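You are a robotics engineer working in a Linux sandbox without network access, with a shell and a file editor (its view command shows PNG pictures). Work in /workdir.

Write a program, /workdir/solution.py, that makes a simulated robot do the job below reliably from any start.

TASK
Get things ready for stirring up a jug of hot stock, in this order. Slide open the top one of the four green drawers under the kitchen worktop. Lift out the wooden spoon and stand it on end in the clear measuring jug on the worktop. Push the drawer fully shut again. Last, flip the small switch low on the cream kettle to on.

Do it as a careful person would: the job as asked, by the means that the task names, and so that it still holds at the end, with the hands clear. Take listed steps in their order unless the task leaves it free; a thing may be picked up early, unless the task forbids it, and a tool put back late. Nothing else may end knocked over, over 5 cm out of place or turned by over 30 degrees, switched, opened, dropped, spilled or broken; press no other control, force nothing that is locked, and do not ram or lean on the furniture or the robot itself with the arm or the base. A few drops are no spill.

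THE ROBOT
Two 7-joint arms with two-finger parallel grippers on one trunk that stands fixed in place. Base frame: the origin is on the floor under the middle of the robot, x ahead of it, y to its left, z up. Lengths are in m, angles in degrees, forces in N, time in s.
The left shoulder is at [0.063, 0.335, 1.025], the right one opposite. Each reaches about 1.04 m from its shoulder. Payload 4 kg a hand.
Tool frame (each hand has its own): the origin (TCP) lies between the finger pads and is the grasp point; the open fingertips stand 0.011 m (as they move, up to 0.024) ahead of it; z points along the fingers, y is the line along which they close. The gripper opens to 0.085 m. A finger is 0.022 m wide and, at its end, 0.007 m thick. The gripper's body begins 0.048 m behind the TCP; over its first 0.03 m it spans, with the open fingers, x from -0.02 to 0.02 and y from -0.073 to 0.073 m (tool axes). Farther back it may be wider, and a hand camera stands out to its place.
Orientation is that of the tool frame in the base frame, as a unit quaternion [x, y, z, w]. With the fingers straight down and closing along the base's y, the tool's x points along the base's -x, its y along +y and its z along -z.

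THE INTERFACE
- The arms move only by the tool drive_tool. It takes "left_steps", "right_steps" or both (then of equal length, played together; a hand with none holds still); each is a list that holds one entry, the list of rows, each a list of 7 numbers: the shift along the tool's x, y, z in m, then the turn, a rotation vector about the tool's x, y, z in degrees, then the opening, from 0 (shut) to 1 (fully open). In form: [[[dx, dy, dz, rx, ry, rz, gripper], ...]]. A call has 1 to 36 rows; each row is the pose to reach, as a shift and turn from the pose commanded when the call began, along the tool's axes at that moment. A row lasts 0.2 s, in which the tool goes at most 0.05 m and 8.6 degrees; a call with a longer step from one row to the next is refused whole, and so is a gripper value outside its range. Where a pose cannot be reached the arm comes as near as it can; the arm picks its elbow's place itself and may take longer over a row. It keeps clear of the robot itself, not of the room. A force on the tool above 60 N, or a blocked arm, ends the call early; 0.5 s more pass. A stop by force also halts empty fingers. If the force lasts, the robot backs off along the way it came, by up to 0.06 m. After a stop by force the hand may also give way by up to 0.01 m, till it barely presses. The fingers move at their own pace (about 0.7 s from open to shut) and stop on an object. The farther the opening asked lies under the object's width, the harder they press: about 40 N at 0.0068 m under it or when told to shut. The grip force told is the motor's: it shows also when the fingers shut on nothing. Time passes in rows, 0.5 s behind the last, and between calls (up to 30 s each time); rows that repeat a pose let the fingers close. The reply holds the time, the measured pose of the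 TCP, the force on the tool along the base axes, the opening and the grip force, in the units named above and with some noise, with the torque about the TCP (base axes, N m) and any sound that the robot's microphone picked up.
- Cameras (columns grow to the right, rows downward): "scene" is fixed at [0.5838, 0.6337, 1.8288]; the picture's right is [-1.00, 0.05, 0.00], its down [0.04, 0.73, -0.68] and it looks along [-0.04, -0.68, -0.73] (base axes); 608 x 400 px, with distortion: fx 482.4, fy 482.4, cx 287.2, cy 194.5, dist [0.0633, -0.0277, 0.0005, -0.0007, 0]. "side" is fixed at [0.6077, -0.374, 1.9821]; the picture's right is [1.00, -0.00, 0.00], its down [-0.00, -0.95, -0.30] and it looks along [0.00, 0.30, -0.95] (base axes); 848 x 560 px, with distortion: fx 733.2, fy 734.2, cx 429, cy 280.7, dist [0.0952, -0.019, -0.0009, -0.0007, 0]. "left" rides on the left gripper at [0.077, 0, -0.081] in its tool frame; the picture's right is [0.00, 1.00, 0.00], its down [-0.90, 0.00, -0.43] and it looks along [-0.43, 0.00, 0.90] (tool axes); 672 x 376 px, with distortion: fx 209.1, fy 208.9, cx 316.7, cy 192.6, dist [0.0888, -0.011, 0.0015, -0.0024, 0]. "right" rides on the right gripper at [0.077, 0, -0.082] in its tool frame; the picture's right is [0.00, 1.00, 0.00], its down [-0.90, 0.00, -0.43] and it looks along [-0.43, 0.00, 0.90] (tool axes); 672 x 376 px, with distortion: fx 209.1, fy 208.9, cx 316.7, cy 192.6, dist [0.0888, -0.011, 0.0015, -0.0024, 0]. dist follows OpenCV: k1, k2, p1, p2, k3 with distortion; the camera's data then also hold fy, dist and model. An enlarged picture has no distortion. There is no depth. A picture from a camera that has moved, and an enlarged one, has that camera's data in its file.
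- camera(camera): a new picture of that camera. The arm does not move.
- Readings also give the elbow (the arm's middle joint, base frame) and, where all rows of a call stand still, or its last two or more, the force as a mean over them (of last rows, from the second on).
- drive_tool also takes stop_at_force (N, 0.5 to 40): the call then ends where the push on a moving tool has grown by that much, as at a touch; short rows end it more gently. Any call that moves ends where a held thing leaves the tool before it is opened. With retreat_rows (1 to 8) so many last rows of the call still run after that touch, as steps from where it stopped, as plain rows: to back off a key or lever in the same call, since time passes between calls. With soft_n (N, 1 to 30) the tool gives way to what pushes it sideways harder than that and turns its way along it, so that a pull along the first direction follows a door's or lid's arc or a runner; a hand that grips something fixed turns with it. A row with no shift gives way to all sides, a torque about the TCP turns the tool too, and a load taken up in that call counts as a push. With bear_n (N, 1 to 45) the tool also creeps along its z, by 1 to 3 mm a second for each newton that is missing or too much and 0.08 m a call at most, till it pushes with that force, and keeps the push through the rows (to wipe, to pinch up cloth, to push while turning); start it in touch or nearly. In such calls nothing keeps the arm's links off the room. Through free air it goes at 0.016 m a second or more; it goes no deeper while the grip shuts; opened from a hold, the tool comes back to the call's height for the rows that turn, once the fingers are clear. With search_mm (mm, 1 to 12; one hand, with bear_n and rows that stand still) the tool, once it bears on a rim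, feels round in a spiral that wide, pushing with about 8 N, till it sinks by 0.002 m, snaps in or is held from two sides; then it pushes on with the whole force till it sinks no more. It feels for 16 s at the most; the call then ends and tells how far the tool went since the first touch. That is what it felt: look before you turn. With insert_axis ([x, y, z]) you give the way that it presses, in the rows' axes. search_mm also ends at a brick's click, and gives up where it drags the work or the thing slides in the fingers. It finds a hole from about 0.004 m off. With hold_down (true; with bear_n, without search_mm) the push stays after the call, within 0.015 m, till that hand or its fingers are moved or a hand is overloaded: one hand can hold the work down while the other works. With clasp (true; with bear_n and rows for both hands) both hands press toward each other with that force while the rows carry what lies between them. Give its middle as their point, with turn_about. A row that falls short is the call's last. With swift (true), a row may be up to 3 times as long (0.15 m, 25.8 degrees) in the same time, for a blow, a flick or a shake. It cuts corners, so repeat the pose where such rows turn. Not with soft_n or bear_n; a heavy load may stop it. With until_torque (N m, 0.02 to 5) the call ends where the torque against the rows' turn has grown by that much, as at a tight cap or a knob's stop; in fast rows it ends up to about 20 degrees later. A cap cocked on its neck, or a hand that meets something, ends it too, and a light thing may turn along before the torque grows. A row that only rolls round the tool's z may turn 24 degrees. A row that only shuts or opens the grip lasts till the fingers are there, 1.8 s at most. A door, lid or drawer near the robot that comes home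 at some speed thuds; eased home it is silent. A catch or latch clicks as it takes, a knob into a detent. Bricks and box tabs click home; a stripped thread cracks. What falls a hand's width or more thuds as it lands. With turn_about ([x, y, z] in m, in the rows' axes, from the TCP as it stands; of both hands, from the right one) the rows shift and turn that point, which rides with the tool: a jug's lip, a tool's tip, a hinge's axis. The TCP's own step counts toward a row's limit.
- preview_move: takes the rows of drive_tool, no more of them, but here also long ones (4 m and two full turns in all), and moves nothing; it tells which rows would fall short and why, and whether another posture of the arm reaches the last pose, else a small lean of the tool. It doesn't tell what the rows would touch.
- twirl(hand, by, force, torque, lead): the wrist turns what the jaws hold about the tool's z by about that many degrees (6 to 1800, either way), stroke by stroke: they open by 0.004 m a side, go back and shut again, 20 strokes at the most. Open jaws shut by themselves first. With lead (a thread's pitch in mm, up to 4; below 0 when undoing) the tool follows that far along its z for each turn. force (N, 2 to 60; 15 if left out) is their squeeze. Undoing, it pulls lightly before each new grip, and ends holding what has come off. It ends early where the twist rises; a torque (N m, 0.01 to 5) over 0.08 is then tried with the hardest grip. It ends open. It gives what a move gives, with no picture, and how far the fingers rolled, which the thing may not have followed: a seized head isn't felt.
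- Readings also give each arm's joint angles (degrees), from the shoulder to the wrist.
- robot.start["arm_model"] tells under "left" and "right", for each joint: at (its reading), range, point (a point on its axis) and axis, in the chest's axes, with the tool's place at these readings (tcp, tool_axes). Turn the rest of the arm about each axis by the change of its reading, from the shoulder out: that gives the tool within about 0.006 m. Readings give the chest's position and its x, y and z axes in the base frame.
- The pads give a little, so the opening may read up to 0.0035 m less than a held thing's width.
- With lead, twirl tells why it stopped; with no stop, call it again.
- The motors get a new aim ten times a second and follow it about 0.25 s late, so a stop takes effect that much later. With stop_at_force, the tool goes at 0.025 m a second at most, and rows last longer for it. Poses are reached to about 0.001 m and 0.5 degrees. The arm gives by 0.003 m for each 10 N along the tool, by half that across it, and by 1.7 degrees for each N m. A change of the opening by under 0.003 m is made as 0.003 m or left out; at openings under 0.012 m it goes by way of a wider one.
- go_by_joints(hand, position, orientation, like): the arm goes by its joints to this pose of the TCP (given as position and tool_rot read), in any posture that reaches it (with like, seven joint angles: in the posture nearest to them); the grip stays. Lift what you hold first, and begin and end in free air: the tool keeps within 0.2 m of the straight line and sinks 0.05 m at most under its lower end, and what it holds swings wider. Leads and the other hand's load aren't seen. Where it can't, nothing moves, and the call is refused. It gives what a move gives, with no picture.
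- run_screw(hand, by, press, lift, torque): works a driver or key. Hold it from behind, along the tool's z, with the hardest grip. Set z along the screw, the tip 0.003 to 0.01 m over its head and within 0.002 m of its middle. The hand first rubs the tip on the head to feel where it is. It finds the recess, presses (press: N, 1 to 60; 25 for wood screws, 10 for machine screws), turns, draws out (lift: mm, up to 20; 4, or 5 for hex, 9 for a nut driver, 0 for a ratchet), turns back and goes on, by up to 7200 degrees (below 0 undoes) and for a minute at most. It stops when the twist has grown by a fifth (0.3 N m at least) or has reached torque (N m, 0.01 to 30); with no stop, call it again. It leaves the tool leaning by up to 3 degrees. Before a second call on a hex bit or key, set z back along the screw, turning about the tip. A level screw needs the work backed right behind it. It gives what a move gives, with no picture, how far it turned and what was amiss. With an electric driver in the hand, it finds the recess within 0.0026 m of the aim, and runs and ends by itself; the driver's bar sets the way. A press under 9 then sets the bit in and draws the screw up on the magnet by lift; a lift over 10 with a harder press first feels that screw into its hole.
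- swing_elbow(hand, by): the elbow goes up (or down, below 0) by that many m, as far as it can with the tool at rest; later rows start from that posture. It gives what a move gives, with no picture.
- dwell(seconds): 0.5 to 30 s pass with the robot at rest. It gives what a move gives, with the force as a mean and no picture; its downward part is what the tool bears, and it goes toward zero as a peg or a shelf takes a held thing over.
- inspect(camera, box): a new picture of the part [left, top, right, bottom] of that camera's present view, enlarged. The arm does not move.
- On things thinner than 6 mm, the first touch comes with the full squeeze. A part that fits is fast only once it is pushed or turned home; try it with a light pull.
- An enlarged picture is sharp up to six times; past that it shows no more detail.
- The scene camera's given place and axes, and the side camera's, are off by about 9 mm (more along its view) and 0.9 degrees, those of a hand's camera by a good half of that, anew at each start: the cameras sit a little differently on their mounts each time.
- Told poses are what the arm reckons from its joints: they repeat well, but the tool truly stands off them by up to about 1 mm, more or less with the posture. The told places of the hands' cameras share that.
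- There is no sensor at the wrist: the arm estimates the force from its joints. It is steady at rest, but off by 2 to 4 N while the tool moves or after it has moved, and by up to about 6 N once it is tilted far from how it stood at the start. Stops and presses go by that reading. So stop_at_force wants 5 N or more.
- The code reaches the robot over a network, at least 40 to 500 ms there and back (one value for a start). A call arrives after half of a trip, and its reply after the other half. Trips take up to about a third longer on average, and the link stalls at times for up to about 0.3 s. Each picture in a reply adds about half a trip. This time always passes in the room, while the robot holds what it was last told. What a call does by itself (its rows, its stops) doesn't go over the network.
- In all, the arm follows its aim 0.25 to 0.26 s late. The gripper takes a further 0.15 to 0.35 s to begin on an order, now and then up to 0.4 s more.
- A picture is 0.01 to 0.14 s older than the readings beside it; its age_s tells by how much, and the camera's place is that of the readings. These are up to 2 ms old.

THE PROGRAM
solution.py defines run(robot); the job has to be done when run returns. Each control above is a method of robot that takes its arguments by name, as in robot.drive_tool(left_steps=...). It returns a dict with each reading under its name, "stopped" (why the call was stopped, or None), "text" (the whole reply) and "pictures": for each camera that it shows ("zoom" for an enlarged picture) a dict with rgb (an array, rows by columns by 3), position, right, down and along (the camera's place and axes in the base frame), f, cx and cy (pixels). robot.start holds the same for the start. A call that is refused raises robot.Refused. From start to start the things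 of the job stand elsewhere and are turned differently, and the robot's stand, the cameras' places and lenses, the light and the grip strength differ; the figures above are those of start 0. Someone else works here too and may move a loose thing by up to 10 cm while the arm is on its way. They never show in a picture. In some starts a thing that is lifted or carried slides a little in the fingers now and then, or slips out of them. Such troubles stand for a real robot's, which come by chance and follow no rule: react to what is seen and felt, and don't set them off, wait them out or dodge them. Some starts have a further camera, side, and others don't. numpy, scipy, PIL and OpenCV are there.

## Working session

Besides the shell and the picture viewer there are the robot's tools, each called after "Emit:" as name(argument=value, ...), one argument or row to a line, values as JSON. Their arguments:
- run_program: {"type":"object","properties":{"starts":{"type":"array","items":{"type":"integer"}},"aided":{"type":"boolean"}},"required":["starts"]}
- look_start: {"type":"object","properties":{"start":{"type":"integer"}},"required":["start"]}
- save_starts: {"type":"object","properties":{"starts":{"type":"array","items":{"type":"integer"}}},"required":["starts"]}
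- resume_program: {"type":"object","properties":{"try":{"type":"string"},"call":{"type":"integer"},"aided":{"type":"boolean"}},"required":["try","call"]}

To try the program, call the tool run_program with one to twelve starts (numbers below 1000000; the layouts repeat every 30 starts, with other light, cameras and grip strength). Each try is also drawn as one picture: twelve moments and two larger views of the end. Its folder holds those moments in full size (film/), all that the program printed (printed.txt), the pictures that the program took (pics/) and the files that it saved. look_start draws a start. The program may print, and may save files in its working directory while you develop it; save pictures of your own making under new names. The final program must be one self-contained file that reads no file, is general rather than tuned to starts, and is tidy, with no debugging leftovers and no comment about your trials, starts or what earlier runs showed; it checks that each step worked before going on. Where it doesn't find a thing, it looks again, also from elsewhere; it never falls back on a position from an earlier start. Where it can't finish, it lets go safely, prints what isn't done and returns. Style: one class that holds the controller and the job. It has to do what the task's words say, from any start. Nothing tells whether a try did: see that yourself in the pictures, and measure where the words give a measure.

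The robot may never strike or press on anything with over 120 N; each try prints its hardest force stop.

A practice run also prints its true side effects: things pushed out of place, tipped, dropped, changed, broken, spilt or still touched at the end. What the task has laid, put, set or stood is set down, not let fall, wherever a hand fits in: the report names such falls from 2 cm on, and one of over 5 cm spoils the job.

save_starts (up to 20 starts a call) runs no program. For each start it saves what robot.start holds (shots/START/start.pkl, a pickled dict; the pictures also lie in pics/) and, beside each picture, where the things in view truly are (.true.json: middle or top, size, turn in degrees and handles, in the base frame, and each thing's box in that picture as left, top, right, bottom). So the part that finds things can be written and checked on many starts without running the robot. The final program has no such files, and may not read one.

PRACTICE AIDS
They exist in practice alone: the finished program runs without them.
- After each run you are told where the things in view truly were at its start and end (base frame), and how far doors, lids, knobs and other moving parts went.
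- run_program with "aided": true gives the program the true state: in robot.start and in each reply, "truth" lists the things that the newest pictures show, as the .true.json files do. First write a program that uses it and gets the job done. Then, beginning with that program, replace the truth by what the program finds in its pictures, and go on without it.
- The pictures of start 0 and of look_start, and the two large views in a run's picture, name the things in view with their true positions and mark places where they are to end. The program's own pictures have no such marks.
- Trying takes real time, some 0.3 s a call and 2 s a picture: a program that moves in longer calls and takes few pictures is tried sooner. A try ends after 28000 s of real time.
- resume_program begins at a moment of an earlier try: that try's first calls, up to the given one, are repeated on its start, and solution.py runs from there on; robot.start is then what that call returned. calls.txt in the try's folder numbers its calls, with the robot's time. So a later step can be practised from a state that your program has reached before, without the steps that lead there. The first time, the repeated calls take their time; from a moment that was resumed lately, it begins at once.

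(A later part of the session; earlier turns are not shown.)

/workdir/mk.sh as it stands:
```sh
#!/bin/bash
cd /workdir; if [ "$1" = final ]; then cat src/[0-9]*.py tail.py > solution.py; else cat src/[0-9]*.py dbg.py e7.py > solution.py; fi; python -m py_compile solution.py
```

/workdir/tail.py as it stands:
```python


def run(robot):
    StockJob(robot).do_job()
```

View /workdir/runs/031_start243/film.png

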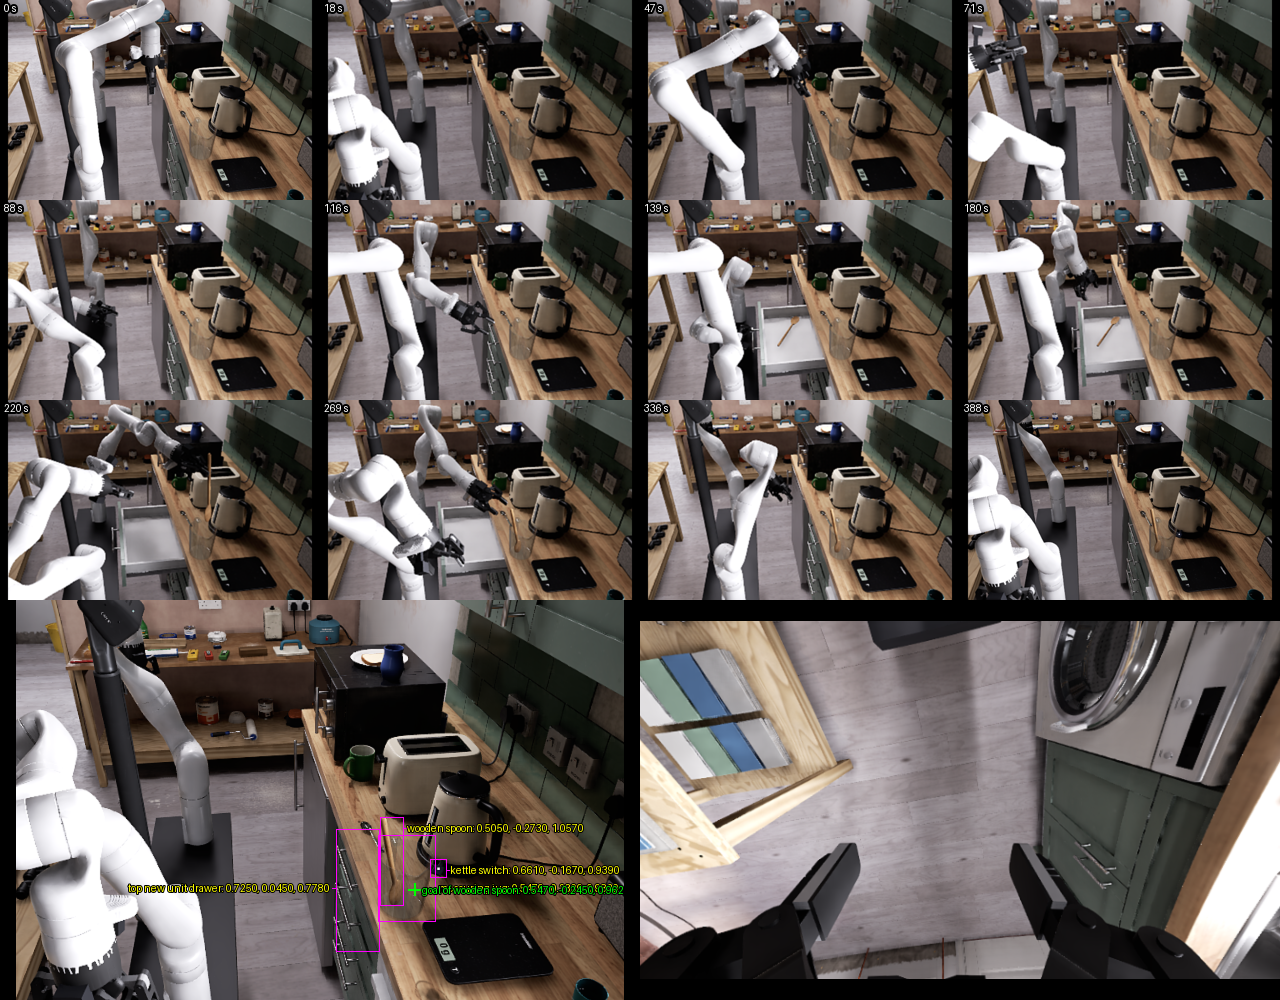

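View /tmp/m.png

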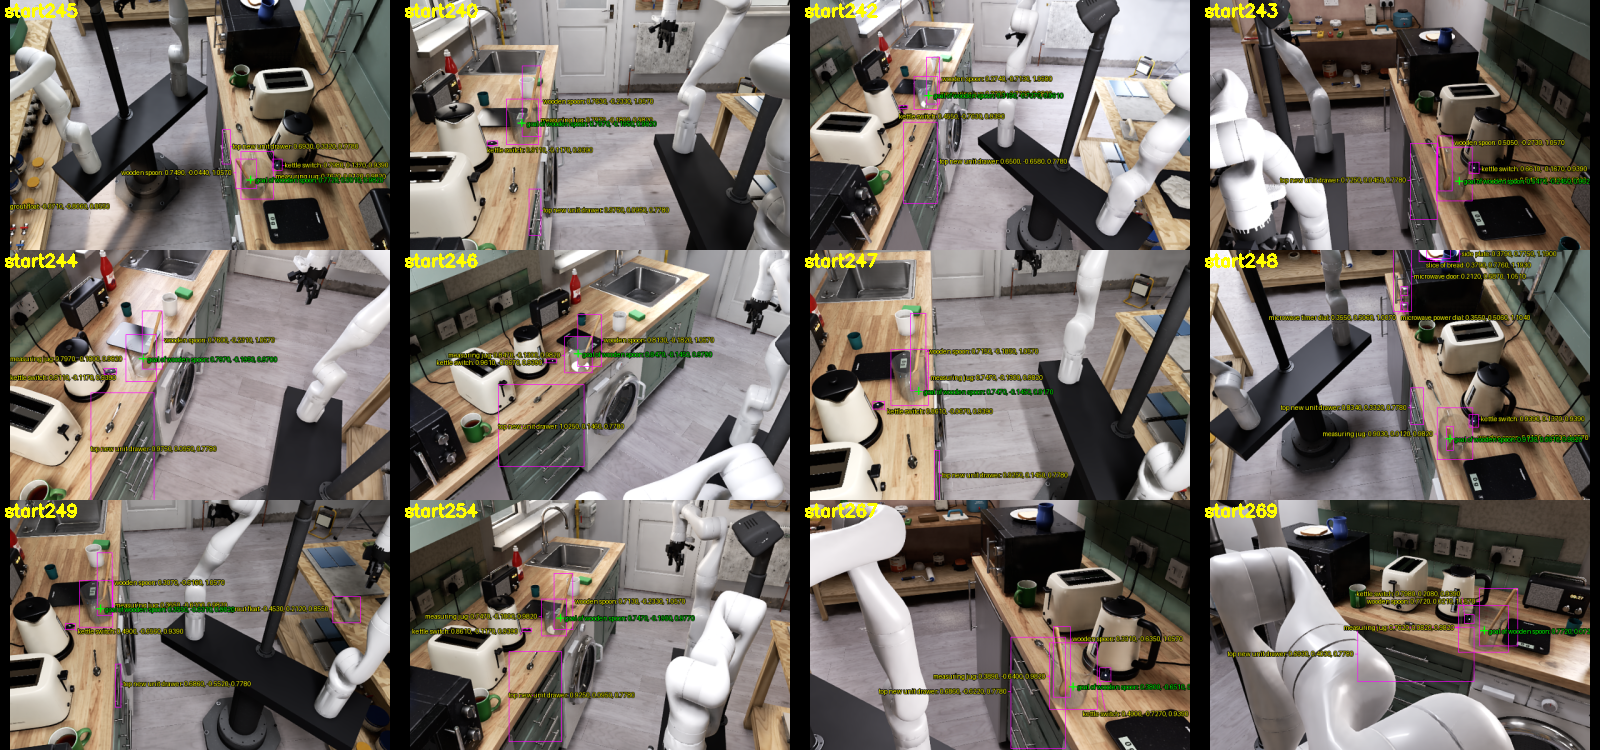

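Emit:
run_program(
  starts=[241,250,251,252,253,255,256,257,258],
)

```text
start 241: the program ran to its end; ended at 297 s after 124 calls; force stops 0; side effects: none; picture: runs/032_start241/film.png
truly, at the start (base frame, m): top new unit drawer middle [0.834, 0.332, 0.778], slid to 0.0 (shut 0.0, open 0.475); measuring jug middle [0.903, 0.012, 0.982], turned 135.0 degrees; kettle switch middle [0.939, 0.136, 0.948], turned to 0.0 degrees (shut 0.0, open 14.0); microwave power dial middle [0.355, 0.506, 1.104], turned to 180.0 degrees (shut 0.0, open 180.0); microwave timer dial middle [0.355, 0.506, 1.007], turned to 0.0 degrees (shut 0.0, open 300.0)
truly, at the end (base frame, m): top new unit drawer middle [0.834, 0.332, 0.778], slid to 0.0 (shut 0.0, open 0.475); wooden spoon middle [0.916, -0.05, 1.057], turned 91.0 degrees; measuring jug middle [0.903, 0.012, 0.982], turned 135.0 degrees; kettle switch middle [0.939, 0.137, 0.939], turned to 14.0 degrees (shut 0.0, open 14.0); grout float middle [0.071, -0.806, 0.855], turned 129.0 degrees
truly, parts that move: top new unit drawer slides from 0 (shut) to 475 (open) mm: 0 at the start, 0 to 458.6 on the way, 0 at the end; kettle switch turns from 0 (shut) to 14 (open) degrees: 0 at the start, 0 to 14 on the way, 14 at the end; microwave power dial turns from 0 (shut) to 180 (open) degrees: 180 at the start, 180 to 180 on the way, 180 at the end; microwave timer dial turns from 0 (shut) to 300 (open) degrees: 0 at the start, 0 to 0 on the way, 0 at the end; kettle lid turns from 0 (shut) to 82 (open) degrees: -0 at the start, -0 to -0 on the way, -0 at the end; toaster lever slides from 0 (shut) to 76 (open) mm: -0 at the start, -0 to -0 on the way, -0 at the end; toaster browning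 dial turns from 0 (shut) to 250 (open) degrees: 100 at the start, 100 to 100 on the way, 100 at the end; toaster cancel button slides from 0 (shut) to 2 (open) mm: -0 at the start, -0 to -0 on the way, -0 at the end
The spoon stands in the jug, the drawer is shut and the kettle is on.

start 250: the program ran to its end; ended at 425 s after 175 calls; force stops 0; side effects: none; picture: runs/032_start250/film.png
truly, at the start (base frame, m): top new unit drawer middle [0.875, 0.095, 0.778], slid to 0.0 (shut 0.0, open 0.475); measuring jug middle [0.697, -0.18, 0.982], turned 90.0 degrees; kettle switch middle [0.81, -0.118, 0.948], turned to 0.0 degrees (shut 0.0, open 14.0)
truly, at the end (base frame, m): top new unit drawer middle [0.875, 0.095, 0.778], slid to 0.0 (shut 0.0, open 0.475); wooden spoon middle [0.656, -0.224, 1.057], turned 37.0 degrees; measuring jug middle [0.697, -0.18, 0.982], turned 90.0 degrees; kettle switch middle [0.811, -0.117, 0.939], turned to 14.0 degrees (shut 0.0, open 14.0)
truly, parts that move: top new unit drawer slides from 0 (shut) to 475 (open) mm: 0 at the start, 0 to 459.9 on the way, 0 at the end; kettle switch turns from 0 (shut) to 14 (open) degrees: 0 at the start, 0 to 14 on the way, 14 at the end; kettle lid turns from 0 (shut) to 82 (open) degrees: -0 at the start, -0 to -0 on the way, -0 at the end; toaster browning dial turns from 0 (shut) to 250 (open) degrees: 100 at the start, 100 to 100 on the way, 100 at the end; toaster lever slides from 0 (shut) to 76 (open) mm: -0 at the start, -0 to -0 on the way, -0 at the end; toaster cancel button slides from 0 (shut) to 2 (open) mm: -0 at the start, -0 to -0 on the way, -0 at the end; microwave power dial turns from 0 (shut) to 180 (open) degrees: 180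 at the start, 180 to 180 on the way, 180 at the end; microwave timer dial turns from 0 (shut) to 300 (open) degrees: 0 at the start, 0 to 0 on the way, 0 at the end
The spoon doesn't stand in the jug; looking for it again.
The spoon stands in the jug, the drawer is shut and the kettle is on.

start 251: the program ran to its end; ended at 365 s after 145 calls; force stops 0; side effects: none; picture: runs/032_start251/film.png
truly, at the start (base frame, m): top new unit drawer middle [0.925, -0.005, 0.778], slid to 0.0 (shut 0.0, open 0.475); measuring jug middle [0.747, -0.28, 0.982], turned 90.0 degrees; kettle switch middle [0.86, -0.218, 0.948], turned to 0.0 degrees (shut 0.0, open 14.0)
truly, at the end (base frame, m): top new unit drawer middle [0.925, -0.005, 0.778], slid to 0.0 (shut 0.0, open 0.475); wooden spoon middle [0.703, -0.32, 1.058], turned 22.0 degrees; measuring jug middle [0.747, -0.28, 0.982], turned 90.0 degrees; kettle switch middle [0.861, -0.217, 0.939], turned to 14.0 degrees (shut 0.0, open 14.0)
truly, parts that move: top new unit drawer slides from 0 (shut) to 475 (open) mm: 0 at the start, 0 to 456 on the way, 0 at the end; kettle switch turns from 0 (shut) to 14 (open) degrees: 0 at the start, 0 to 14 on the way, 14 at the end; toaster browning dial turns from 0 (shut) to 250 (open) degrees: 100 at the start, 100 to 100 on the way, 100 at the end; toaster cancel button slides from 0 (shut) to 2 (open) mm: -0 at the start, -0 to -0 on the way, -0 at the end; kettle lid turns from 0 (shut) to 82 (open) degrees: -0 at the start, -0 to -0 on the way, -0 at the end; toaster lever slides from 0 (shut) to 76 (open) mm: -0 at the start, -0 to -0 on the way, -0 at the end; middle new wall cupboard cupboard door turns from 0 (shut) to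 94 (open) degrees: 0 at the start, 0 to 0 on the way, 0 at the end; kitchen scale tare button slides from 0 (shut) to 2 (open) mm: -0 at the start, -0 to -0 on the way, -0 at the end
The spoon stands in the jug, the drawer is shut and the kettle is on.

start 252: the program ran to its end; ended at 303 s after 121 calls; force stops 0; side effects: none; picture: runs/032_start252/film.png
truly, at the start (base frame, m): top new unit drawer middle [0.925, 0.145, 0.778], slid to 0.0 (shut 0.0, open 0.475); measuring jug middle [0.747, -0.13, 0.982], turned 90.0 degrees; kettle switch middle [0.86, -0.068, 0.948], turned to 0.0 degrees (shut 0.0, open 14.0)
truly, at the end (base frame, m): top new unit drawer middle [0.925, 0.145, 0.778], slid to 0.0 (shut 0.0, open 0.475); wooden spoon middle [0.712, -0.182, 1.057], turned 49.0 degrees; measuring jug middle [0.747, -0.13, 0.982], turned 90.0 degrees; kettle switch middle [0.861, -0.067, 0.939], turned to 14.0 degrees (shut 0.0, open 14.0); spot board with adhesive middle [-0.53, 0.28, 0.832], turned -90.0 degrees
truly, parts that move: top new unit drawer slides from 0 (shut) to 475 (open) mm: 0 at the start, 0 to 456.7 on the way, 0 at the end; kettle switch turns from 0 (shut) to 14 (open) degrees: 0 at the start, 0 to 14 on the way, 14 at the end; kettle lid turns from 0 (shut) to 82 (open) degrees: -0 at the start, -0 to -0 on the way, -0 at the end; toaster browning dial turns from 0 (shut) to 250 (open) degrees: 100 at the start, 100 to 100 on the way, 100 at the end; toaster lever slides from 0 (shut) to 76 (open) mm: -0 at the start, -0 to -0 on the way, -0 at the end; toaster cancel button slides from 0 (shut) to 2 (open) mm: -0 at the start, -0 to -0 on the way, -0 at the end; microwave power dial turns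 from 0 (shut) to 180 (open) degrees: 180 at the start, 180 to 180 on the way, 180 at the end; microwave timer dial turns from 0 (shut) to 300 (open) degrees: 0 at the start, 0 to 0 on the way, 0 at the end
The spoon stands in the jug, the drawer is shut and the kettle is on.

start 253: the program ran to its end; ended at 374 s after 133 calls; force stops 0; side effects: none; picture: runs/032_start253/film.png
truly, at the start (base frame, m): top new unit drawer middle [0.975, 0.095, 0.778], slid to 0.0 (shut 0.0, open 0.475); measuring jug middle [0.797, -0.18, 0.982], turned 90.0 degrees; kettle switch middle [0.91, -0.118, 0.948], turned to 0.0 degrees (shut 0.0, open 14.0)
truly, at the end (base frame, m): top new unit drawer middle [0.975, 0.095, 0.778], slid to 0.0 (shut 0.0, open 0.475); wooden spoon middle [0.762, -0.232, 1.057], turned 42.0 degrees; measuring jug middle [0.797, -0.18, 0.982], turned 90.0 degrees; kettle switch middle [0.911, -0.117, 0.939], turned to 14.0 degrees (shut 0.0, open 14.0)
truly, parts that move: top new unit drawer slides from 0 (shut) to 475 (open) mm: 0 at the start, 0 to 460.5 on the way, 0 at the end; kettle switch turns from 0 (shut) to 14 (open) degrees: 0 at the start, 0 to 14 on the way, 14 at the end; kettle lid turns from 0 (shut) to 82 (open) degrees: -0 at the start, -0 to -0 on the way, -0 at the end; toaster browning dial turns from 0 (shut) to 250 (open) degrees: 100 at the start, 100 to 100 on the way, 100 at the end; toaster lever slides from 0 (shut) to 76 (open) mm: -0 at the start, -0 to -0 on the way, -0 at the end; toaster cancel button slides from 0 (shut) to 2 (open) mm: -0 at the start, -0 to -0 on the way, -0 at the end; microwave power dial turns from 0 (shut) to 180 (open) degrees: 180 at the start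, 180 to 180 on the way, 180 at the end; microwave timer dial turns from 0 (shut) to 300 (open) degrees: 0 at the start, 0 to 0 on the way, 0 at the end
The spoon slipped from the fingers as it was lifted; looking for it again.
The spoon stands in the jug, the drawer is shut and the kettle is on.

start 255: the program ran to its end; ended at 310 s after 114 calls; force stops 0; side effects: none; picture: runs/032_start255/film.png
truly, at the start (base frame, m): top new unit drawer middle [0.925, 0.045, 0.778], slid to 0.0 (shut 0.0, open 0.475); measuring jug middle [0.747, -0.23, 0.982], turned 90.0 degrees; kettle switch middle [0.86, -0.168, 0.948], turned to 0.0 degrees (shut 0.0, open 14.0)
truly, at the end (base frame, m): top new unit drawer middle [0.925, 0.045, 0.778], slid to 0.0 (shut 0.0, open 0.475); wooden spoon middle [0.713, -0.283, 1.056], turned 51.0 degrees; measuring jug middle [0.747, -0.23, 0.982], turned 90.0 degrees; kettle switch middle [0.861, -0.167, 0.939], turned to 14.0 degrees (shut 0.0, open 14.0)
truly, parts that move: top new unit drawer slides from 0 (shut) to 475 (open) mm: 0 at the start, 0 to 456.6 on the way, 0 at the end; kettle switch turns from 0 (shut) to 14 (open) degrees: 0 at the start, 0 to 14 on the way, 14 at the end; kettle lid turns from 0 (shut) to 82 (open) degrees: -0 at the start, -0 to -0 on the way, -0 at the end; toaster browning dial turns from 0 (shut) to 250 (open) degrees: 100 at the start, 100 to 100 on the way, 100 at the end; toaster lever slides from 0 (shut) to 76 (open) mm: -0 at the start, -0 to -0 on the way, -0 at the end; toaster cancel button slides from 0 (shut) to 2 (open) mm: -0 at the start, -0 to -0 on the way, -0 at the end; microwave power dial turns from 0 (shut) to 180 (open)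 degrees: 180 at the start, 180 to 180 on the way, 180 at the end; microwave timer dial turns from 0 (shut) to 300 (open) degrees: 0 at the start, 0 to 0 on the way, 0 at the end
The spoon stands in the jug, the drawer is shut and the kettle is on.

start 256: the program ran to its end; ended at 369 s after 152 calls; force stops 0; side effects: none; picture: runs/032_start256/film.png
truly, at the start (base frame, m): top new unit drawer middle [0.925, 0.145, 0.778], slid to 0.0 (shut 0.0, open 0.475); measuring jug middle [0.747, -0.13, 0.982], turned 90.0 degrees; kettle switch middle [0.86, -0.068, 0.948], turned to 0.0 degrees (shut 0.0, open 14.0)
truly, at the end (base frame, m): top new unit drawer middle [0.925, 0.145, 0.778], slid to 0.0 (shut 0.0, open 0.475); wooden spoon middle [0.715, -0.185, 1.057], turned 41.0 degrees; measuring jug middle [0.747, -0.13, 0.982], turned 90.0 degrees; kettle switch middle [0.861, -0.067, 0.939], turned to 14.0 degrees (shut 0.0, open 14.0); grout float middle [-0.42, -0.12, 0.855], turned 84.0 degrees
truly, parts that move: top new unit drawer slides from 0 (shut) to 475 (open) mm: 0 at the start, 0 to 457.8 on the way, 0 at the end; kettle switch turns from 0 (shut) to 14 (open) degrees: 0 at the start, 0 to 14 on the way, 14 at the end; kettle lid turns from 0 (shut) to 82 (open) degrees: -0 at the start, -0 to -0 on the way, -0 at the end; toaster browning dial turns from 0 (shut) to 250 (open) degrees: 100 at the start, 100 to 100 on the way, 100 at the end; toaster lever slides from 0 (shut) to 76 (open) mm: -0 at the start, -0 to -0 on the way, -0 at the end; toaster cancel button slides from 0 (shut) to 2 (open) mm: -0 at the start, -0 to -0 on the way, -0 at the end; microwave power dial turns from 0 (shut)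 to 180 (open) degrees: 180 at the start, 180 to 180 on the way, 180 at the end; microwave timer dial turns from 0 (shut) to 300 (open) degrees: 0 at the start, 0 to 0 on the way, 0 at the end
The spoon doesn't stand in the jug; looking for it again.
The spoon stands in the jug, the drawer is shut and the kettle is on.

start 257: the program ran to its end; ended at 300 s after 128 calls; force stops 0; side effects: none; picture: runs/032_start257/film.png
truly, at the start (base frame, m): top new unit drawer middle [1.075, 0.196, 0.778], slid to 0.0 (shut 0.0, open 0.475); measuring jug middle [0.897, -0.08, 0.982], turned 90.0 degrees; kettle switch middle [1.01, -0.018, 0.948], turned to 0.0 degrees (shut 0.0, open 14.0)
truly, at the end (base frame, m): top new unit drawer middle [1.075, 0.196, 0.778], slid to 0.0002 (shut 0.0, open 0.475); wooden spoon middle [0.865, -0.135, 1.057], turned 35.0 degrees; measuring jug middle [0.897, -0.08, 0.982], turned 90.0 degrees; kettle switch middle [1.011, -0.017, 0.939], turned to 14.0 degrees (shut 0.0, open 14.0)
truly, parts that move: top new unit drawer slides from 0 (shut) to 475 (open) mm: 0 at the start, 0 to 457.3 on the way, 0.2 at the end; kettle switch turns from 0 (shut) to 14 (open) degrees: 0 at the start, 0 to 14 on the way, 14 at the end; kettle lid turns from 0 (shut) to 82 (open) degrees: -0 at the start, -0 to -0 on the way, -0 at the end; toaster browning dial turns from 0 (shut) to 250 (open) degrees: 100 at the start, 100 to 100 on the way, 100 at the end; microwave power dial turns from 0 (shut) to 180 (open) degrees: 180 at the start, 180 to 180 on the way, 180 at the end; microwave timer dial turns from 0 (shut) to 300 (open) degrees: 0 at the start, 0 to 0 on the way, 0 at the end; kitchen scale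 tare button slides from 0 (shut) to 2 (open) mm: -0 at the start, -0 to -0 on the way, -0 at the end; washing machine program dial turns from 0 (shut) to 315 (open) degrees: -0 at the start, -0 to -0 on the way, -0 at the end
The spoon stands in the jug, the drawer is shut and the kettle is on.

start 258: the program ran to its end; ended at 392 s after 161 calls; force stops 0; side effects: none; picture: runs/032_start258/film.png
truly, at the start (base frame, m): top new unit drawer middle [0.693, 0.332, 0.778], slid to 0.0 (shut 0.0, open 0.475); measuring jug middle [0.762, 0.012, 0.982], turned 135.0 degrees; kettle switch middle [0.798, 0.136, 0.948], turned to 0.0 degrees (shut 0.0, open 14.0); microwave power dial middle [0.214, 0.506, 1.104], turned to 180.0 degrees (shut 0.0, open 180.0); toaster cancel button middle [0.497, 0.37, 0.948], slid to -0.0 (shut 0.0, open 0.002); mug middle [0.373, 0.444, 0.957], turned -105.0 degrees; microwave timer dial middle [0.214, 0.506, 1.007], turned to 0.0 degrees (shut 0.0, open 300.0); toaster browning dial middle [0.537, 0.325, 0.948], turned to 100.0 degrees (shut 0.0, open 250.0); toaster lever middle [0.593, 0.424, 1.036], slid to -0.0 (shut 0.0, open 0.076); teaspoon middle [0.585, 0.19, 0.917], turned 145.0 degrees
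truly, at the end (base frame, m): top new unit drawer middle [0.693, 0.332, 0.778], slid to 0.0 (shut 0.0, open 0.475); wooden spoon middle [0.764, -0.049, 1.057], turned 83.0 degrees; measuring jug middle [0.762, 0.012, 0.982], turned 135.0 degrees; kettle switch middle [0.798, 0.137, 0.939], turned to 14.0 degrees (shut 0.0, open 14.0); grout float middle [-0.071, -0.806, 0.855], turned 129.0 degrees
truly, parts that move: top new unit drawer slides from 0 (shut) to 475 (open) mm: 0 at the start, 0 to 264.5 on the way, 0 at the end; kettle switch turns from 0 (shut) to 14 (open) degrees: 0 at the start, 0 to 14 on the way, 14 at the end; microwave power dial turns from 0 (shut) to 180 (open) degrees: 180 at the start, 180 to 180 on the way, 180 at the end; toaster cancel button slides from 0 (shut) to 2 (open) mm: -0 at the start, -0 to -0 on the way, -0 at the end; microwave timer dial turns from 0 (shut) to 300 (open) degrees: 0 at the start, 0 to 0 on the way, 0 at the end; toaster browning dial turns from 0 (shut) to 250 (open) degrees: 100 at the start, 100 to 100 on the way, 100 at the end; toaster lever slides from 0 (shut) to 76 (open) mm: -0 at the start, -0 to -0 on the way, -0 at the end; kettle lid turns from 0 (shut) to 82 (open) degrees: -0 at the start, -0 to -0 on the way, -0 at the end
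The spoon stands in the jug, the drawer is shut and the kettle is on.
```

```bash
cd /workdir; for s in 250 256; do echo $s; awk '{printf "%s:%s:%s ", $1,$2,substr($4,1,2)}' runs/032_start$s/calls.txt | tr ' ' '\n' | sed -n 45,125p | tr '\n' ' '; echo; ls runs/032_start$s/pics | grep png | tr '\n' ' ' | sed 's/_zoom.png//g'; echo; done
```

```text
250
45:106.5:go 46:108.1:go 47:109.4:go 48:111.7:go 49:111.8:in 50:118.1:dr 51:123.7:go 52:123.9:in 53:125.6:dr 54:129.4:dr 55:131.1:dr 56:134.1:dr 57:135.8:dr 58:137.2:dr 59:139.6:dr 60:145.1:go 61:145.3:in 62:149.5:dr 63:154.8:go 64:154.9:in 65:156.3:dr 66:160.1:dr 67:161.8:dr 68:164.8:dr 69:168.4:go 70:171.2:go 71:174.1:go 72:176.4:dr 73:178.3:go 74:180.2:go 75:180.4:in 76:183.0:go 77:185.9:go 78:189.5:go 79:193.1:go 80:193.2:in 81:196.7:go 82:196.9:in 83:201.8:go 84:205.2:go 85:205.3:in 86:209.2:dr 87:211.7:go 88:211.8:in 89:215.9:dr 90:218.3:dr 91:219.6:dr 92:222.1:dr 93:224.6:go 94:224.8:in 95:228.7:dr 96:232.7:go 97:236.7:go 98:236.8:in 99:238.1:dr 100:241.9:dr 101:243.6:dr 102:246.6:dr 103:251.4:go 104:254.5:go 105:257.4:go 106:259.6:go 107:261.9:go 108:264.2:go 109:267.5:go 110:270.1:go 111:272.6:go 112:275.1:go 113:277.1:go 114:277.3:in 115:277.5:in 116:279.0:go 117:280.5:go 118:280.6:in 119:280.9:in 120:287.6:dr 121:290.9:dr 122:291.8:dr 123:293.9:dr 124:295.7:dr 125:297.4:dr 
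000_left.png 000_right.png 000_scene.png 000_side.png 001 002 003 004 009 015 017 020 029 031 034 038 045 064 068 080 084 097 103 106 109 113 120 125 143 144 147 148 162 165 188 191 193 208 
256
45:110.5:dr 46:114.7:go 47:118.1:go 48:118.3:in 49:120.2:dr 50:124.0:dr 51:125.7:dr 52:128.9:dr 53:131.8:go 54:133.7:go 55:136.1:go 56:138.1:go 57:140.0:go 58:142.4:dr 59:144.2:go 60:146.0:go 61:146.1:in 62:148.8:go 63:150.9:go 64:151.0:in 65:154.3:go 66:154.4:in 67:159.0:go 68:160.5:go 69:160.6:in 70:164.8:dr 71:167.9:go 72:170.9:go 73:171.1:in 74:172.8:dr 75:176.7:dr 76:178.4:dr 77:181.5:dr 78:186.4:go 79:188.7:go 80:192.1:go 81:194.7:go 82:194.8:in 83:195.1:in 84:201.9:dr 85:205.3:dr 86:206.2:dr 87:208.1:dr 88:209.8:dr 89:211.4:dr 90:214.5:go 91:217.2:go 92:218.8:dr 93:221.4:go 94:221.5:in 95:224.9:go 96:227.8:go 97:228.0:in 98:230.6:dr 99:234.6:go 100:237.0:go 101:238.8:go 102:240.5:go 103:242.9:go 104:245.3:go 105:247.6:go 106:249.8:go 107:252.4:go 108:254.8:go 109:257.4:go 110:260.7:go 111:261.9:go 112:264.4:dr 113:266.1:dr 114:271.4:dr 115:273.9:dr 116:275.6:dr 117:276.8:dr 118:279.4:dr 119:282.2:go 120:284.1:go 121:284.3:in 122:289.2:go 123:293.3:go 124:293.5:in 125:299.1:go 
000_left.png 000_right.png 000_scene.png 000_side.png 001 002 003 004 009 015 018 020 029 032 034 038 042 059 064 080 084 086 090 095 106 107 120 124 152 156 159 183 
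```

View /workdir/runs/032_start250/film.png

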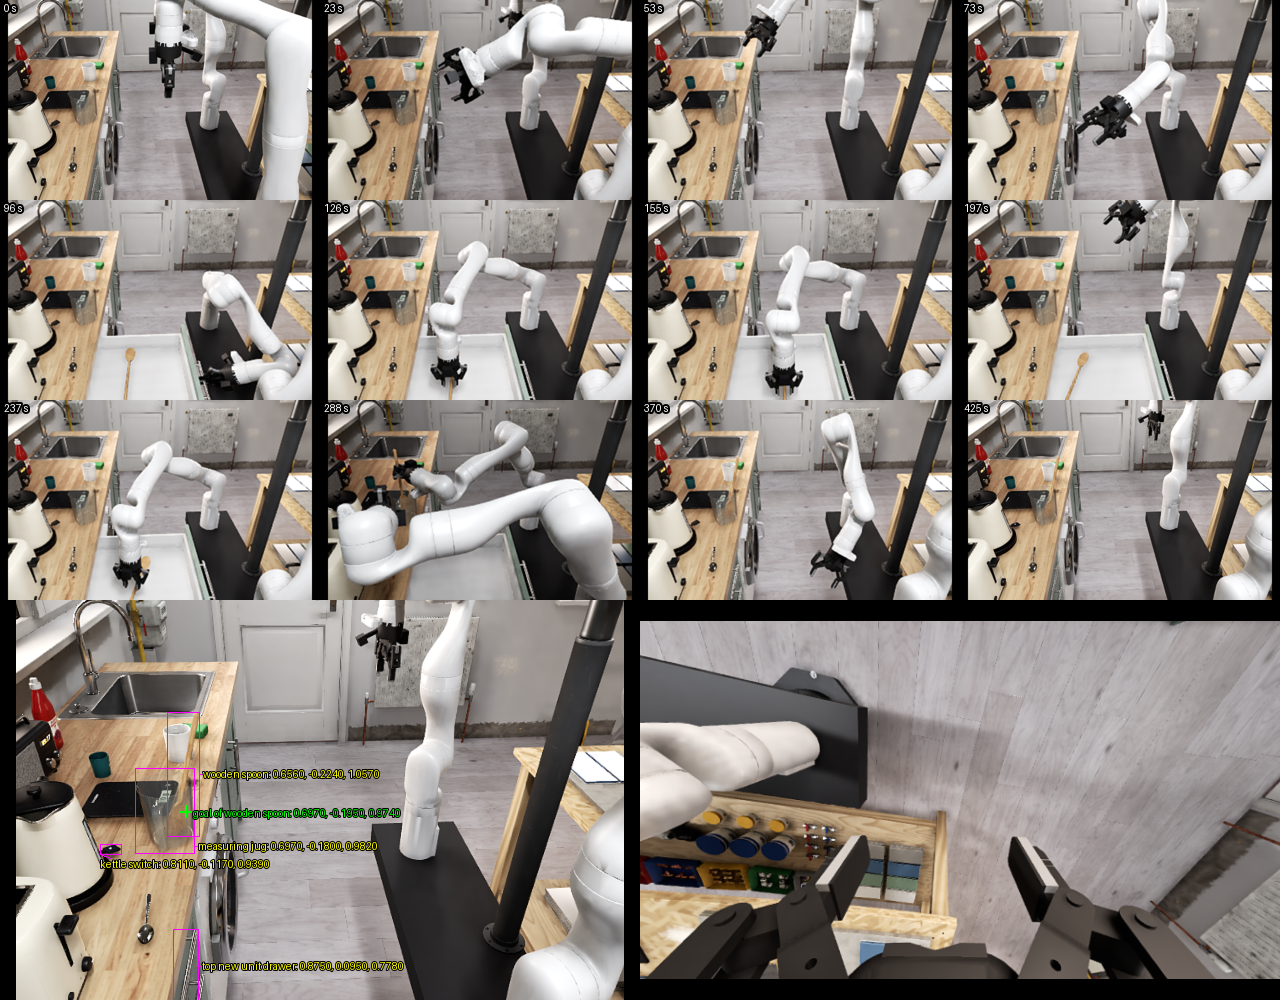

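```bash
cd /workdir && cp solution.py final_a9e743ad.py && ./mk.sh
```

```text
(no output)
```

Emit:
run_program(
  starts=[250,256],
  aided=true,
)

```text
start 250: the program ran to its end; ended at 342 s after 136 calls; force stops 0; side effects: none; picture: runs/033_start250/film.png
truly, at the start (base frame, m): top new unit drawer middle [0.875, 0.095, 0.778], slid to 0.0 (shut 0.0, open 0.475); measuring jug middle [0.697, -0.18, 0.982], turned 90.0 degrees; kettle switch middle [0.81, -0.118, 0.948], turned to 0.0 degrees (shut 0.0, open 14.0)
truly, at the end (base frame, m): top new unit drawer middle [0.875, 0.095, 0.778], slid to 0.0 (shut 0.0, open 0.475); wooden spoon middle [0.652, -0.218, 1.056], turned 28.0 degrees; measuring jug middle [0.697, -0.18, 0.982], turned 90.0 degrees; kettle switch middle [0.811, -0.117, 0.939], turned to 14.0 degrees (shut 0.0, open 14.0)
truly, parts that move: top new unit drawer slides from 0 (shut) to 475 (open) mm: 0 at the start, 0 to 458.2 on the way, 0 at the end; kettle switch turns from 0 (shut) to 14 (open) degrees: 0 at the start, 0 to 14 on the way, 14 at the end; kettle lid turns from 0 (shut) to 82 (open) degrees: -0 at the start, -0 to -0 on the way, -0 at the end; toaster browning dial turns from 0 (shut) to 250 (open) degrees: 100 at the start, 100 to 100 on the way, 100 at the end; toaster lever slides from 0 (shut) to 76 (open) mm: -0 at the start, -0 to -0 on the way, -0 at the end; toaster cancel button slides from 0 (shut) to 2 (open) mm: -0 at the start, -0 to -0 on the way, -0 at the end; microwave power dial turns from 0 (shut) to 180 (open) degrees: 180 at the start, 180 to 180 on the way, 180 at the end; microwave timer dial turns from 0 (shut) to 300 (open) degrees: 0 at the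 start, 0 to 0 on the way, 0 at the end
The spoon stands in the jug, the drawer is shut and the kettle is on.

start 256: the program ran to its end; ended at 448 s after 185 calls; force stops 0; side effects: none; picture: runs/033_start256/film.png
truly, at the start (base frame, m): top new unit drawer middle [0.925, 0.145, 0.778], slid to 0.0 (shut 0.0, open 0.475); measuring jug middle [0.747, -0.13, 0.982], turned 90.0 degrees; kettle switch middle [0.86, -0.068, 0.948], turned to 0.0 degrees (shut 0.0, open 14.0)
truly, at the end (base frame, m): top new unit drawer middle [0.925, 0.145, 0.778], slid to 0.0 (shut 0.0, open 0.475); wooden spoon middle [0.706, -0.175, 1.058], turned 38.0 degrees; measuring jug middle [0.747, -0.13, 0.982], turned 90.0 degrees; kettle switch middle [0.861, -0.067, 0.939], turned to 14.0 degrees (shut 0.0, open 14.0)
truly, parts that move: top new unit drawer slides from 0 (shut) to 475 (open) mm: 0 at the start, 0 to 457.5 on the way, 0 at the end; kettle switch turns from 0 (shut) to 14 (open) degrees: 0 at the start, 0 to 14 on the way, 14 at the end; kettle lid turns from 0 (shut) to 82 (open) degrees: -0 at the start, -0 to -0 on the way, -0 at the end; toaster browning dial turns from 0 (shut) to 250 (open) degrees: 100 at the start, 100 to 100 on the way, 100 at the end; toaster lever slides from 0 (shut) to 76 (open) mm: -0 at the start, -0 to -0 on the way, -0 at the end; toaster cancel button slides from 0 (shut) to 2 (open) mm: -0 at the start, -0 to -0 on the way, -0 at the end; microwave power dial turns from 0 (shut) to 180 (open) degrees: 180 at the start, 180 to 180 on the way, 180 at the end; microwave timer dial turns from 0 (shut) to 300 (open) degrees: 0 at the start, 0 to 0 on the way, 0 at the end
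The spoon slipped from the fingers as it was lifted; looking for it again.
The spoon slipped from the fingers as it was lifted; looking for it again.
The spoon slipped from the fingers as it was lifted; looking for it again.
The spoon doesn't stand in the jug; looking for it again.
The spoon stands in the jug, the drawer is shut and the kettle is on.
```

```bash
cd /workdir && ./mk.sh final; md5sum solution.py; for r in 033_start250 033_start256; do echo $r; awk '/>> pinch/{n=16} n>0{print; n--}' runs/$r/log.txt | sed 's/q=\[[^]]*\]//; s/  */ /g' | grep -v "spoon_lies\|lying_spoon\|close_on" | cut -c1-230 | awk '/pinch/{k++} k<=2' | tail -26 | head -26; done
```

```text
a9e743add00c58999349fed92f7dd6ed  solution.py
033_start250
>> pinch right 0.04 0 0.036 [-0.141, 0.031, 0.784] 8
 #53 t=128.0 drive r p=[-0.141 0.031 0.843] F=[ 0.5 -0.3 0.8] w=0.0365 
 #54 t=131.8 drive r p=[-0.142 0.032 0.784] F=[-0.1 0.4 0. ] w=0.0365 {'stop_at_force': 8} 
 #55 t=133.5 drive r p=[-0.142 0.032 0.784] F=[-0.3 0.4 -0.2] w=0.0125 
 #56 t=136.5 drive r p=[-0.197 0.11 0.784] F=[ 0.3 0.3 -1.3] w=0.0125 
 #57 t=138.2 drive r p=[-0.197 0.11 0.784] F=[ 0.5 0.2 -1.1] w=0.0361 
 #58 t=139.4 drive r p=[-0.197 0.11 0.84 ] F=[1.4 1.1 0. ] w=0.0361 
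>> find_spoon
 #59 t=142.0 drive r p=[-0.197 0.11 0.84 ] F=[1.4 1.2 0.4] w=0.0847 
 #60 t=147.4 go_by r p=[-0.274 -0. 1.12 ] F=[ 0.4 -0.2 0.1] w=0.0847 1.0 
 #62 t=151.3 drive r p=[-0.274 -0. 1.119] F=[ 0.4 -0.3 0.2] w=0.0399 
 #63 t=154.6 go_by r p=[-0.205 0.075 0.999] F=[ 0.4 0.4 -0.6] w=0.0399 3.0 
>> pinch right 0.12 0 0.036 [-0.148, 0.107, 0.784] 5
 #66 t=159.3 drive r p=[-0.147 0.107 0.843] F=[0.8 0.3 0.9] w=0.0361 
 #67 t=163.2 drive r p=[-0.148 0.107 0.783] F=[-0.1 -0.6 0.6] w=0.0361 {'stop_at_force': 8} 
 #68 t=164.8 drive r p=[-0.148 0.107 0.783] F=[-0. -0.2 0.7] w=0.0118 
 #69 t=167.9 drive r p=[-0.147 0.107 0.934] F=[ 0.9 -0.2 -0.7] w=0.0118 
>> bring_over_jug
 #70 t=174.7 go_by r p=[ 0.045 -0.185 1.244] F=[ 0.4 -1.2 2.2] w=0.0118 2.0 
 #71 t=177.4 go_by r p=[ 0.059 -0.275 1.275] F=[-0.2 -1.8 2.8] w=0.0118 4.0 
>> watch_spoon
>> NO WAY watch_spoon 1304
 #72 t=181.8 go_by l p=[-0.483 0.444 1.308] F=[ 1.6 1.9 -2.3] w=0.0851 3.0 
 REFUSED go_by_joints it found no way there; nothing moved
 #73 t=184.3 go_by l p=[-0.535 0.326 1.376] F=[ 1.9 1.8 -2.4] w=0.0851 37.0 
033_start256
>> pinch right 0.08 0 0.036 [-0.166, -0.146, 0.784] 5
 #50 t=121.8 drive r p=[-0.166 -0.146 0.844] F=[ 0.3 -0.4 1.3] w=0.036 
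 #51 t=125.7 drive r p=[-0.166 -0.146 0.783] F=[-0.6 -1.2 2.6] w=0.036 {'stop_at_force': 8} 
 #52 t=127.4 drive r p=[-0.166 -0.146 0.784] F=[-0.3 -0.6 2.9] w=0.0122 
 #53 t=129.7 drive r p=[-0.166 -0.146 0.885] F=[ 1.1 -1.6 -0.8] w=0.0 stopped in row 9 (right hand): the held thing left the tool; the commanded pose is now the measured one ['stopped in row 9 (right hand): the held thing left the
 #54 t=131.4 drive r p=[-0.166 -0.146 0.885] F=[ 1.1 -1.3 -0.7] w=0.036 
 #55 t=132.7 drive r p=[-0.165 -0.146 0.94 ] F=[ 1.1 -1. 0.6] w=0.036 
>> find_spoon
 #56 t=135.1 drive r p=[-0.165 -0.146 0.94 ] F=[ 1.2 -1. 0.9] w=0.0847 
 #57 t=138.7 go_by r p=[-0.29 -0.041 1.112] F=[ 0.2 -1.1 -0.4] w=0.0847 1.0 
 #59 t=142.9 drive r p=[-0.289 -0.04 1.112] F=[ 0.2 -2.5 0.1] w=0.0401 
 #60 t=146.5 go_by r p=[-0.172 -0.156 0.843] F=[1.3 0.6 3.1] w=0.0401 2.0 
>> pinch right 0.08 0 0.036 [-0.172, -0.156, 0.784] 5
 #62 t=148.6 drive r p=[-0.172 -0.155 0.844] F=[1.2 0.4 3. ] w=0.036 
 #63 t=152.5 drive r p=[-0.172 -0.157 0.783] F=[ 0.2 -0.1 1.4] w=0.036 {'stop_at_force': 8} 
 #64 t=154.2 drive r p=[-0.172 -0.156 0.784] F=[0.3 0.5 1.5] w=0.0122 
 #65 t=156.1 drive r p=[-0.173 -0.156 0.861] F=[ 0.6 -0.2 0.6] w=0.0 stopped in row 7 (right hand): the held thing left the tool; the commanded pose is now the measured one ['stopped in row 7 (right hand): the held thing left the 
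 #66 t=157.8 drive r p=[-0.173 -0.156 0.861] F=[ 0.8 -0. 0.4] w=0.036 
 #67 t=159.1 drive r p=[-0.173 -0.156 0.916] F=[ 0.9 -0. 2.2] w=0.036 
>> find_spoon
 #68 t=161.6 drive r p=[-0.173 -0.156 0.916] F=[ 0.7 -0. 2.3] w=0.0847 
 #69 t=165.0 go_by r p=[-0.289 -0.04 1.112] F=[ 0.2 -0.3 0.9] w=0.0847 1.0 
 #71 t=168.5 drive r p=[-0.289 -0.041 1.112] F=[ 0.2 -0.3 0.9] w=0.0401 
 #72 t=170.8 go_by r p=[-0.137 -0.08 0.842] F=[-0. -1.6 -0.2] w=0.0401 1.0 
```

```bash
cd /workdir && awk '/>> bring_over_jug/{k++; if(k==1) n=16} n>0{print; n--}' runs/033_start256/log.txt | sed 's/q=\[[^]]*\]//; s/  */ /g' | cut -c1-200; grep -E "lying_spoon" runs/033_start256/log.txt | cut -c1-140 | awk 'NR%2==1'; grep -n "heard" runs/033_start256/log.txt | sed 's/.*heard/heard/' | cut -c1-100; sed -n '/NO WAY watch/,/lower_into/p' runs/033_start250/log.txt | sed 's/q=\[[^]]*\]//; s/  */ /g' | cut -c1-130
```

```text
>> bring_over_jug
 #99 t=229.3 go_by r p=[-0.152 0.031 1.165] F=[ 0.1 -1.5 -0.1] w=0.0 2.0 stopped (right hand): the held thing left the tool; the commanded pose is now the measured one ['heard: thud', 'stopped (right 
 #100 t=231.9 go_by r p=[ 0.009 -0.174 1.268] F=[ 0.2 -2.1 -3.3] w=0.0 0.0 
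 #101 t=233.9 go_by r p=[ 0.033 -0.393 1.411] F=[ 2.8 -2.1 -1.6] w=0.0 1.0 
 #102 t=236.2 go_by r p=[ 0.054 -0.276 1.318] F=[ 1.4 -2.1 -1.5] w=0.0 2.0 
>> spoon_stands
 #103 t=238.6 drive r p=[ 0.054 -0.276 1.318] F=[ 2.1 -1.6 -2.1] w=0.0853 
 #104 t=242.0 go_by r p=[-0.217 -0.17 1.335] F=[ 1.3 -0. -1.2] w=0.0853 2.0 
 #106 t=245.5 go_by r p=[-0.257 -0.359 1.454] F=[ 0.2 0.1 -0.6] w=0.0853 4.0 
 #107 t=248.3 go_by r p=[-0.16 -0.499 1.334] F=[ 0.9 -1.4 -0.4] w=0.0853 2.0 
>> match ('<lambda>', 2, [178.688, 0.026, -0.05], 0.2)
>> standing_spoon ([-0.041, -0.247, 1.166], [0.46, -0.3, -0.84], ('true', [-0.009, -0.074, 0.765], [-0.66, 0.75, 0.02]))
 #109 t=252.1 go_by r p=[-0.229 -0.289 1.348] F=[ 0.3 -1.1 -0.2] w=0.0853 2.0 
>> match ('<lambda>', 3, [241.688, -0.009, -0.04], 0.11)
>> standing_spoon ([0.028, -0.338, 1.213], [0.11, 0.03, -0.99], ('true', [-0.009, -0.074, 0.765], [-0.66, 0.75, 0.02]))
>> pick_up_spoon
>> lying_spoon ([-0.205, -0.216, 0.766], [0.49, 0.87, 0.0], [30.0, 0.86], ('true', [-0.204, -0.217, 0.764], [0.49, 0.87, 0.02]))
>> lying_spoon ([-0.212, -0.225, 0.766], [0.5, 0.87, 0.0], [29.62, 0.85], ('true', [-0.211, -0.226, 0.764], [0.49, 0.87, 0.02]))
>> lying_spoon ([-0.219, -0.228, 0.766], [0.51, 0.86, 0.0], [29.86, 0.85], ('true', [-0.217, -0.229, 0.765], [0.5, 0.87, 0.02]))
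>> lying_spoon ([-0.264, -0.203, 0.766], [0.41, 0.91, 0.0], [29.4, 0.84], ('true', [-0.261, -0.205, 0.765], [0.4, 0.92, 0.02]))
>> lying_spoon ([-0.265, -0.209, 0.766], [0.42, 0.91, 0.0], [29.6, 0.84], ('true', [-0.262, -0.208, 0.764], [0.42, 0.91, 0.02]))
>> lying_spoon ([-0.011, -0.074, 0.766], [-0.66, 0.75, 0.0], [30.08, 0.86], ('true', [-0.009, -0.074, 0.765], [-0.66, 0.75, 0.02]))
heard: thud', 'stopped (right hand): the held thing left the tool; the commanded pose is now the mea
heard: click', "stopped in row 9 (right hand): the force on the tool changed by as much as was asked
heard: click']
>> NO WAY watch_spoon 1304
 #72 t=181.8 go_by l p=[-0.483 0.444 1.308] F=[ 1.6 1.9 -2.3] w=0.0851 3.0 
 REFUSED go_by_joints it found no way there; nothing moved
 #73 t=184.3 go_by l p=[-0.535 0.326 1.376] F=[ 1.9 1.8 -2.4] w=0.0851 37.0 
 #74 t=188.4 go_by l p=[-0.663 0.125 1.362] F=[ 2.7 2.2 -0.8] w=0.0851 29.0 
 #75 t=192.6 go_by l p=[-0.905 0.107 1.147] F=[4.2 2.5 0.1] w=0.0851 28.0 
>> NO WAY watch_spoon 1480
>> NO WAY watch_spoon 1448
 #76 t=196.7 go_by l p=[-0.894 0.122 1.186] F=[ 2.9 2.3 -2. ] w=0.0851 20.0 
 #77 t=200.1 go_by l p=[-0.905 0.108 1.146] F=[ 3.9 2.8 -0.2] w=0.0851 38.0 
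 #78 t=203.6 go_by l p=[-0.893 0.121 1.186] F=[ 2.1 3.5 -1.9] w=0.0851 29.0 
 #79 t=207.0 go_by l p=[-0.905 0.107 1.147] F=[3.3 3.1 0.4] w=0.0851 27.0 
 #80 t=210.3 go_by l p=[-0.849 0.134 1.417] F=[ 2.8 1.6 -1.8] w=0.0851 3.0 
 #81 t=212.8 go_by l p=[-0.701 0.307 1.605] F=[ 2.8 1.4 -1.5] w=0.0851 1.0 
 #82 t=215.2 go_by l p=[-0.452 0.395 1.548] F=[ 1.2 1. -0.8] w=0.0851 1.0 
 #83 t=217.6 go_by l p=[-0.552 0.608 1.378] F=[-1.1 1.8 -0.6] w=0.0851 3.0 
 #84 t=220.0 go_by l p=[-0.836 0.553 1.244] F=[-0.1 2.7 0. ] w=0.0851 1.0 
 #85 t=222.5 go_by l p=[-0.95 0.302 1.196] F=[ 1.1 2.8 -1.7] w=0.0851 1.0 
 #86 t=224.8 go_by l p=[-0.893 0.121 1.186] F=[ 2.5 3.7 -0.8] w=0.0851 40.0 
>> NO WAY watch_spoon 1664
>> lower_into_jug
```

```bash
cd /workdir && md5sum solution.py && cmp solution.py final_a9e743ad.py
```

```text
a9e743add00c58999349fed92f7dd6ed  solution.py
```

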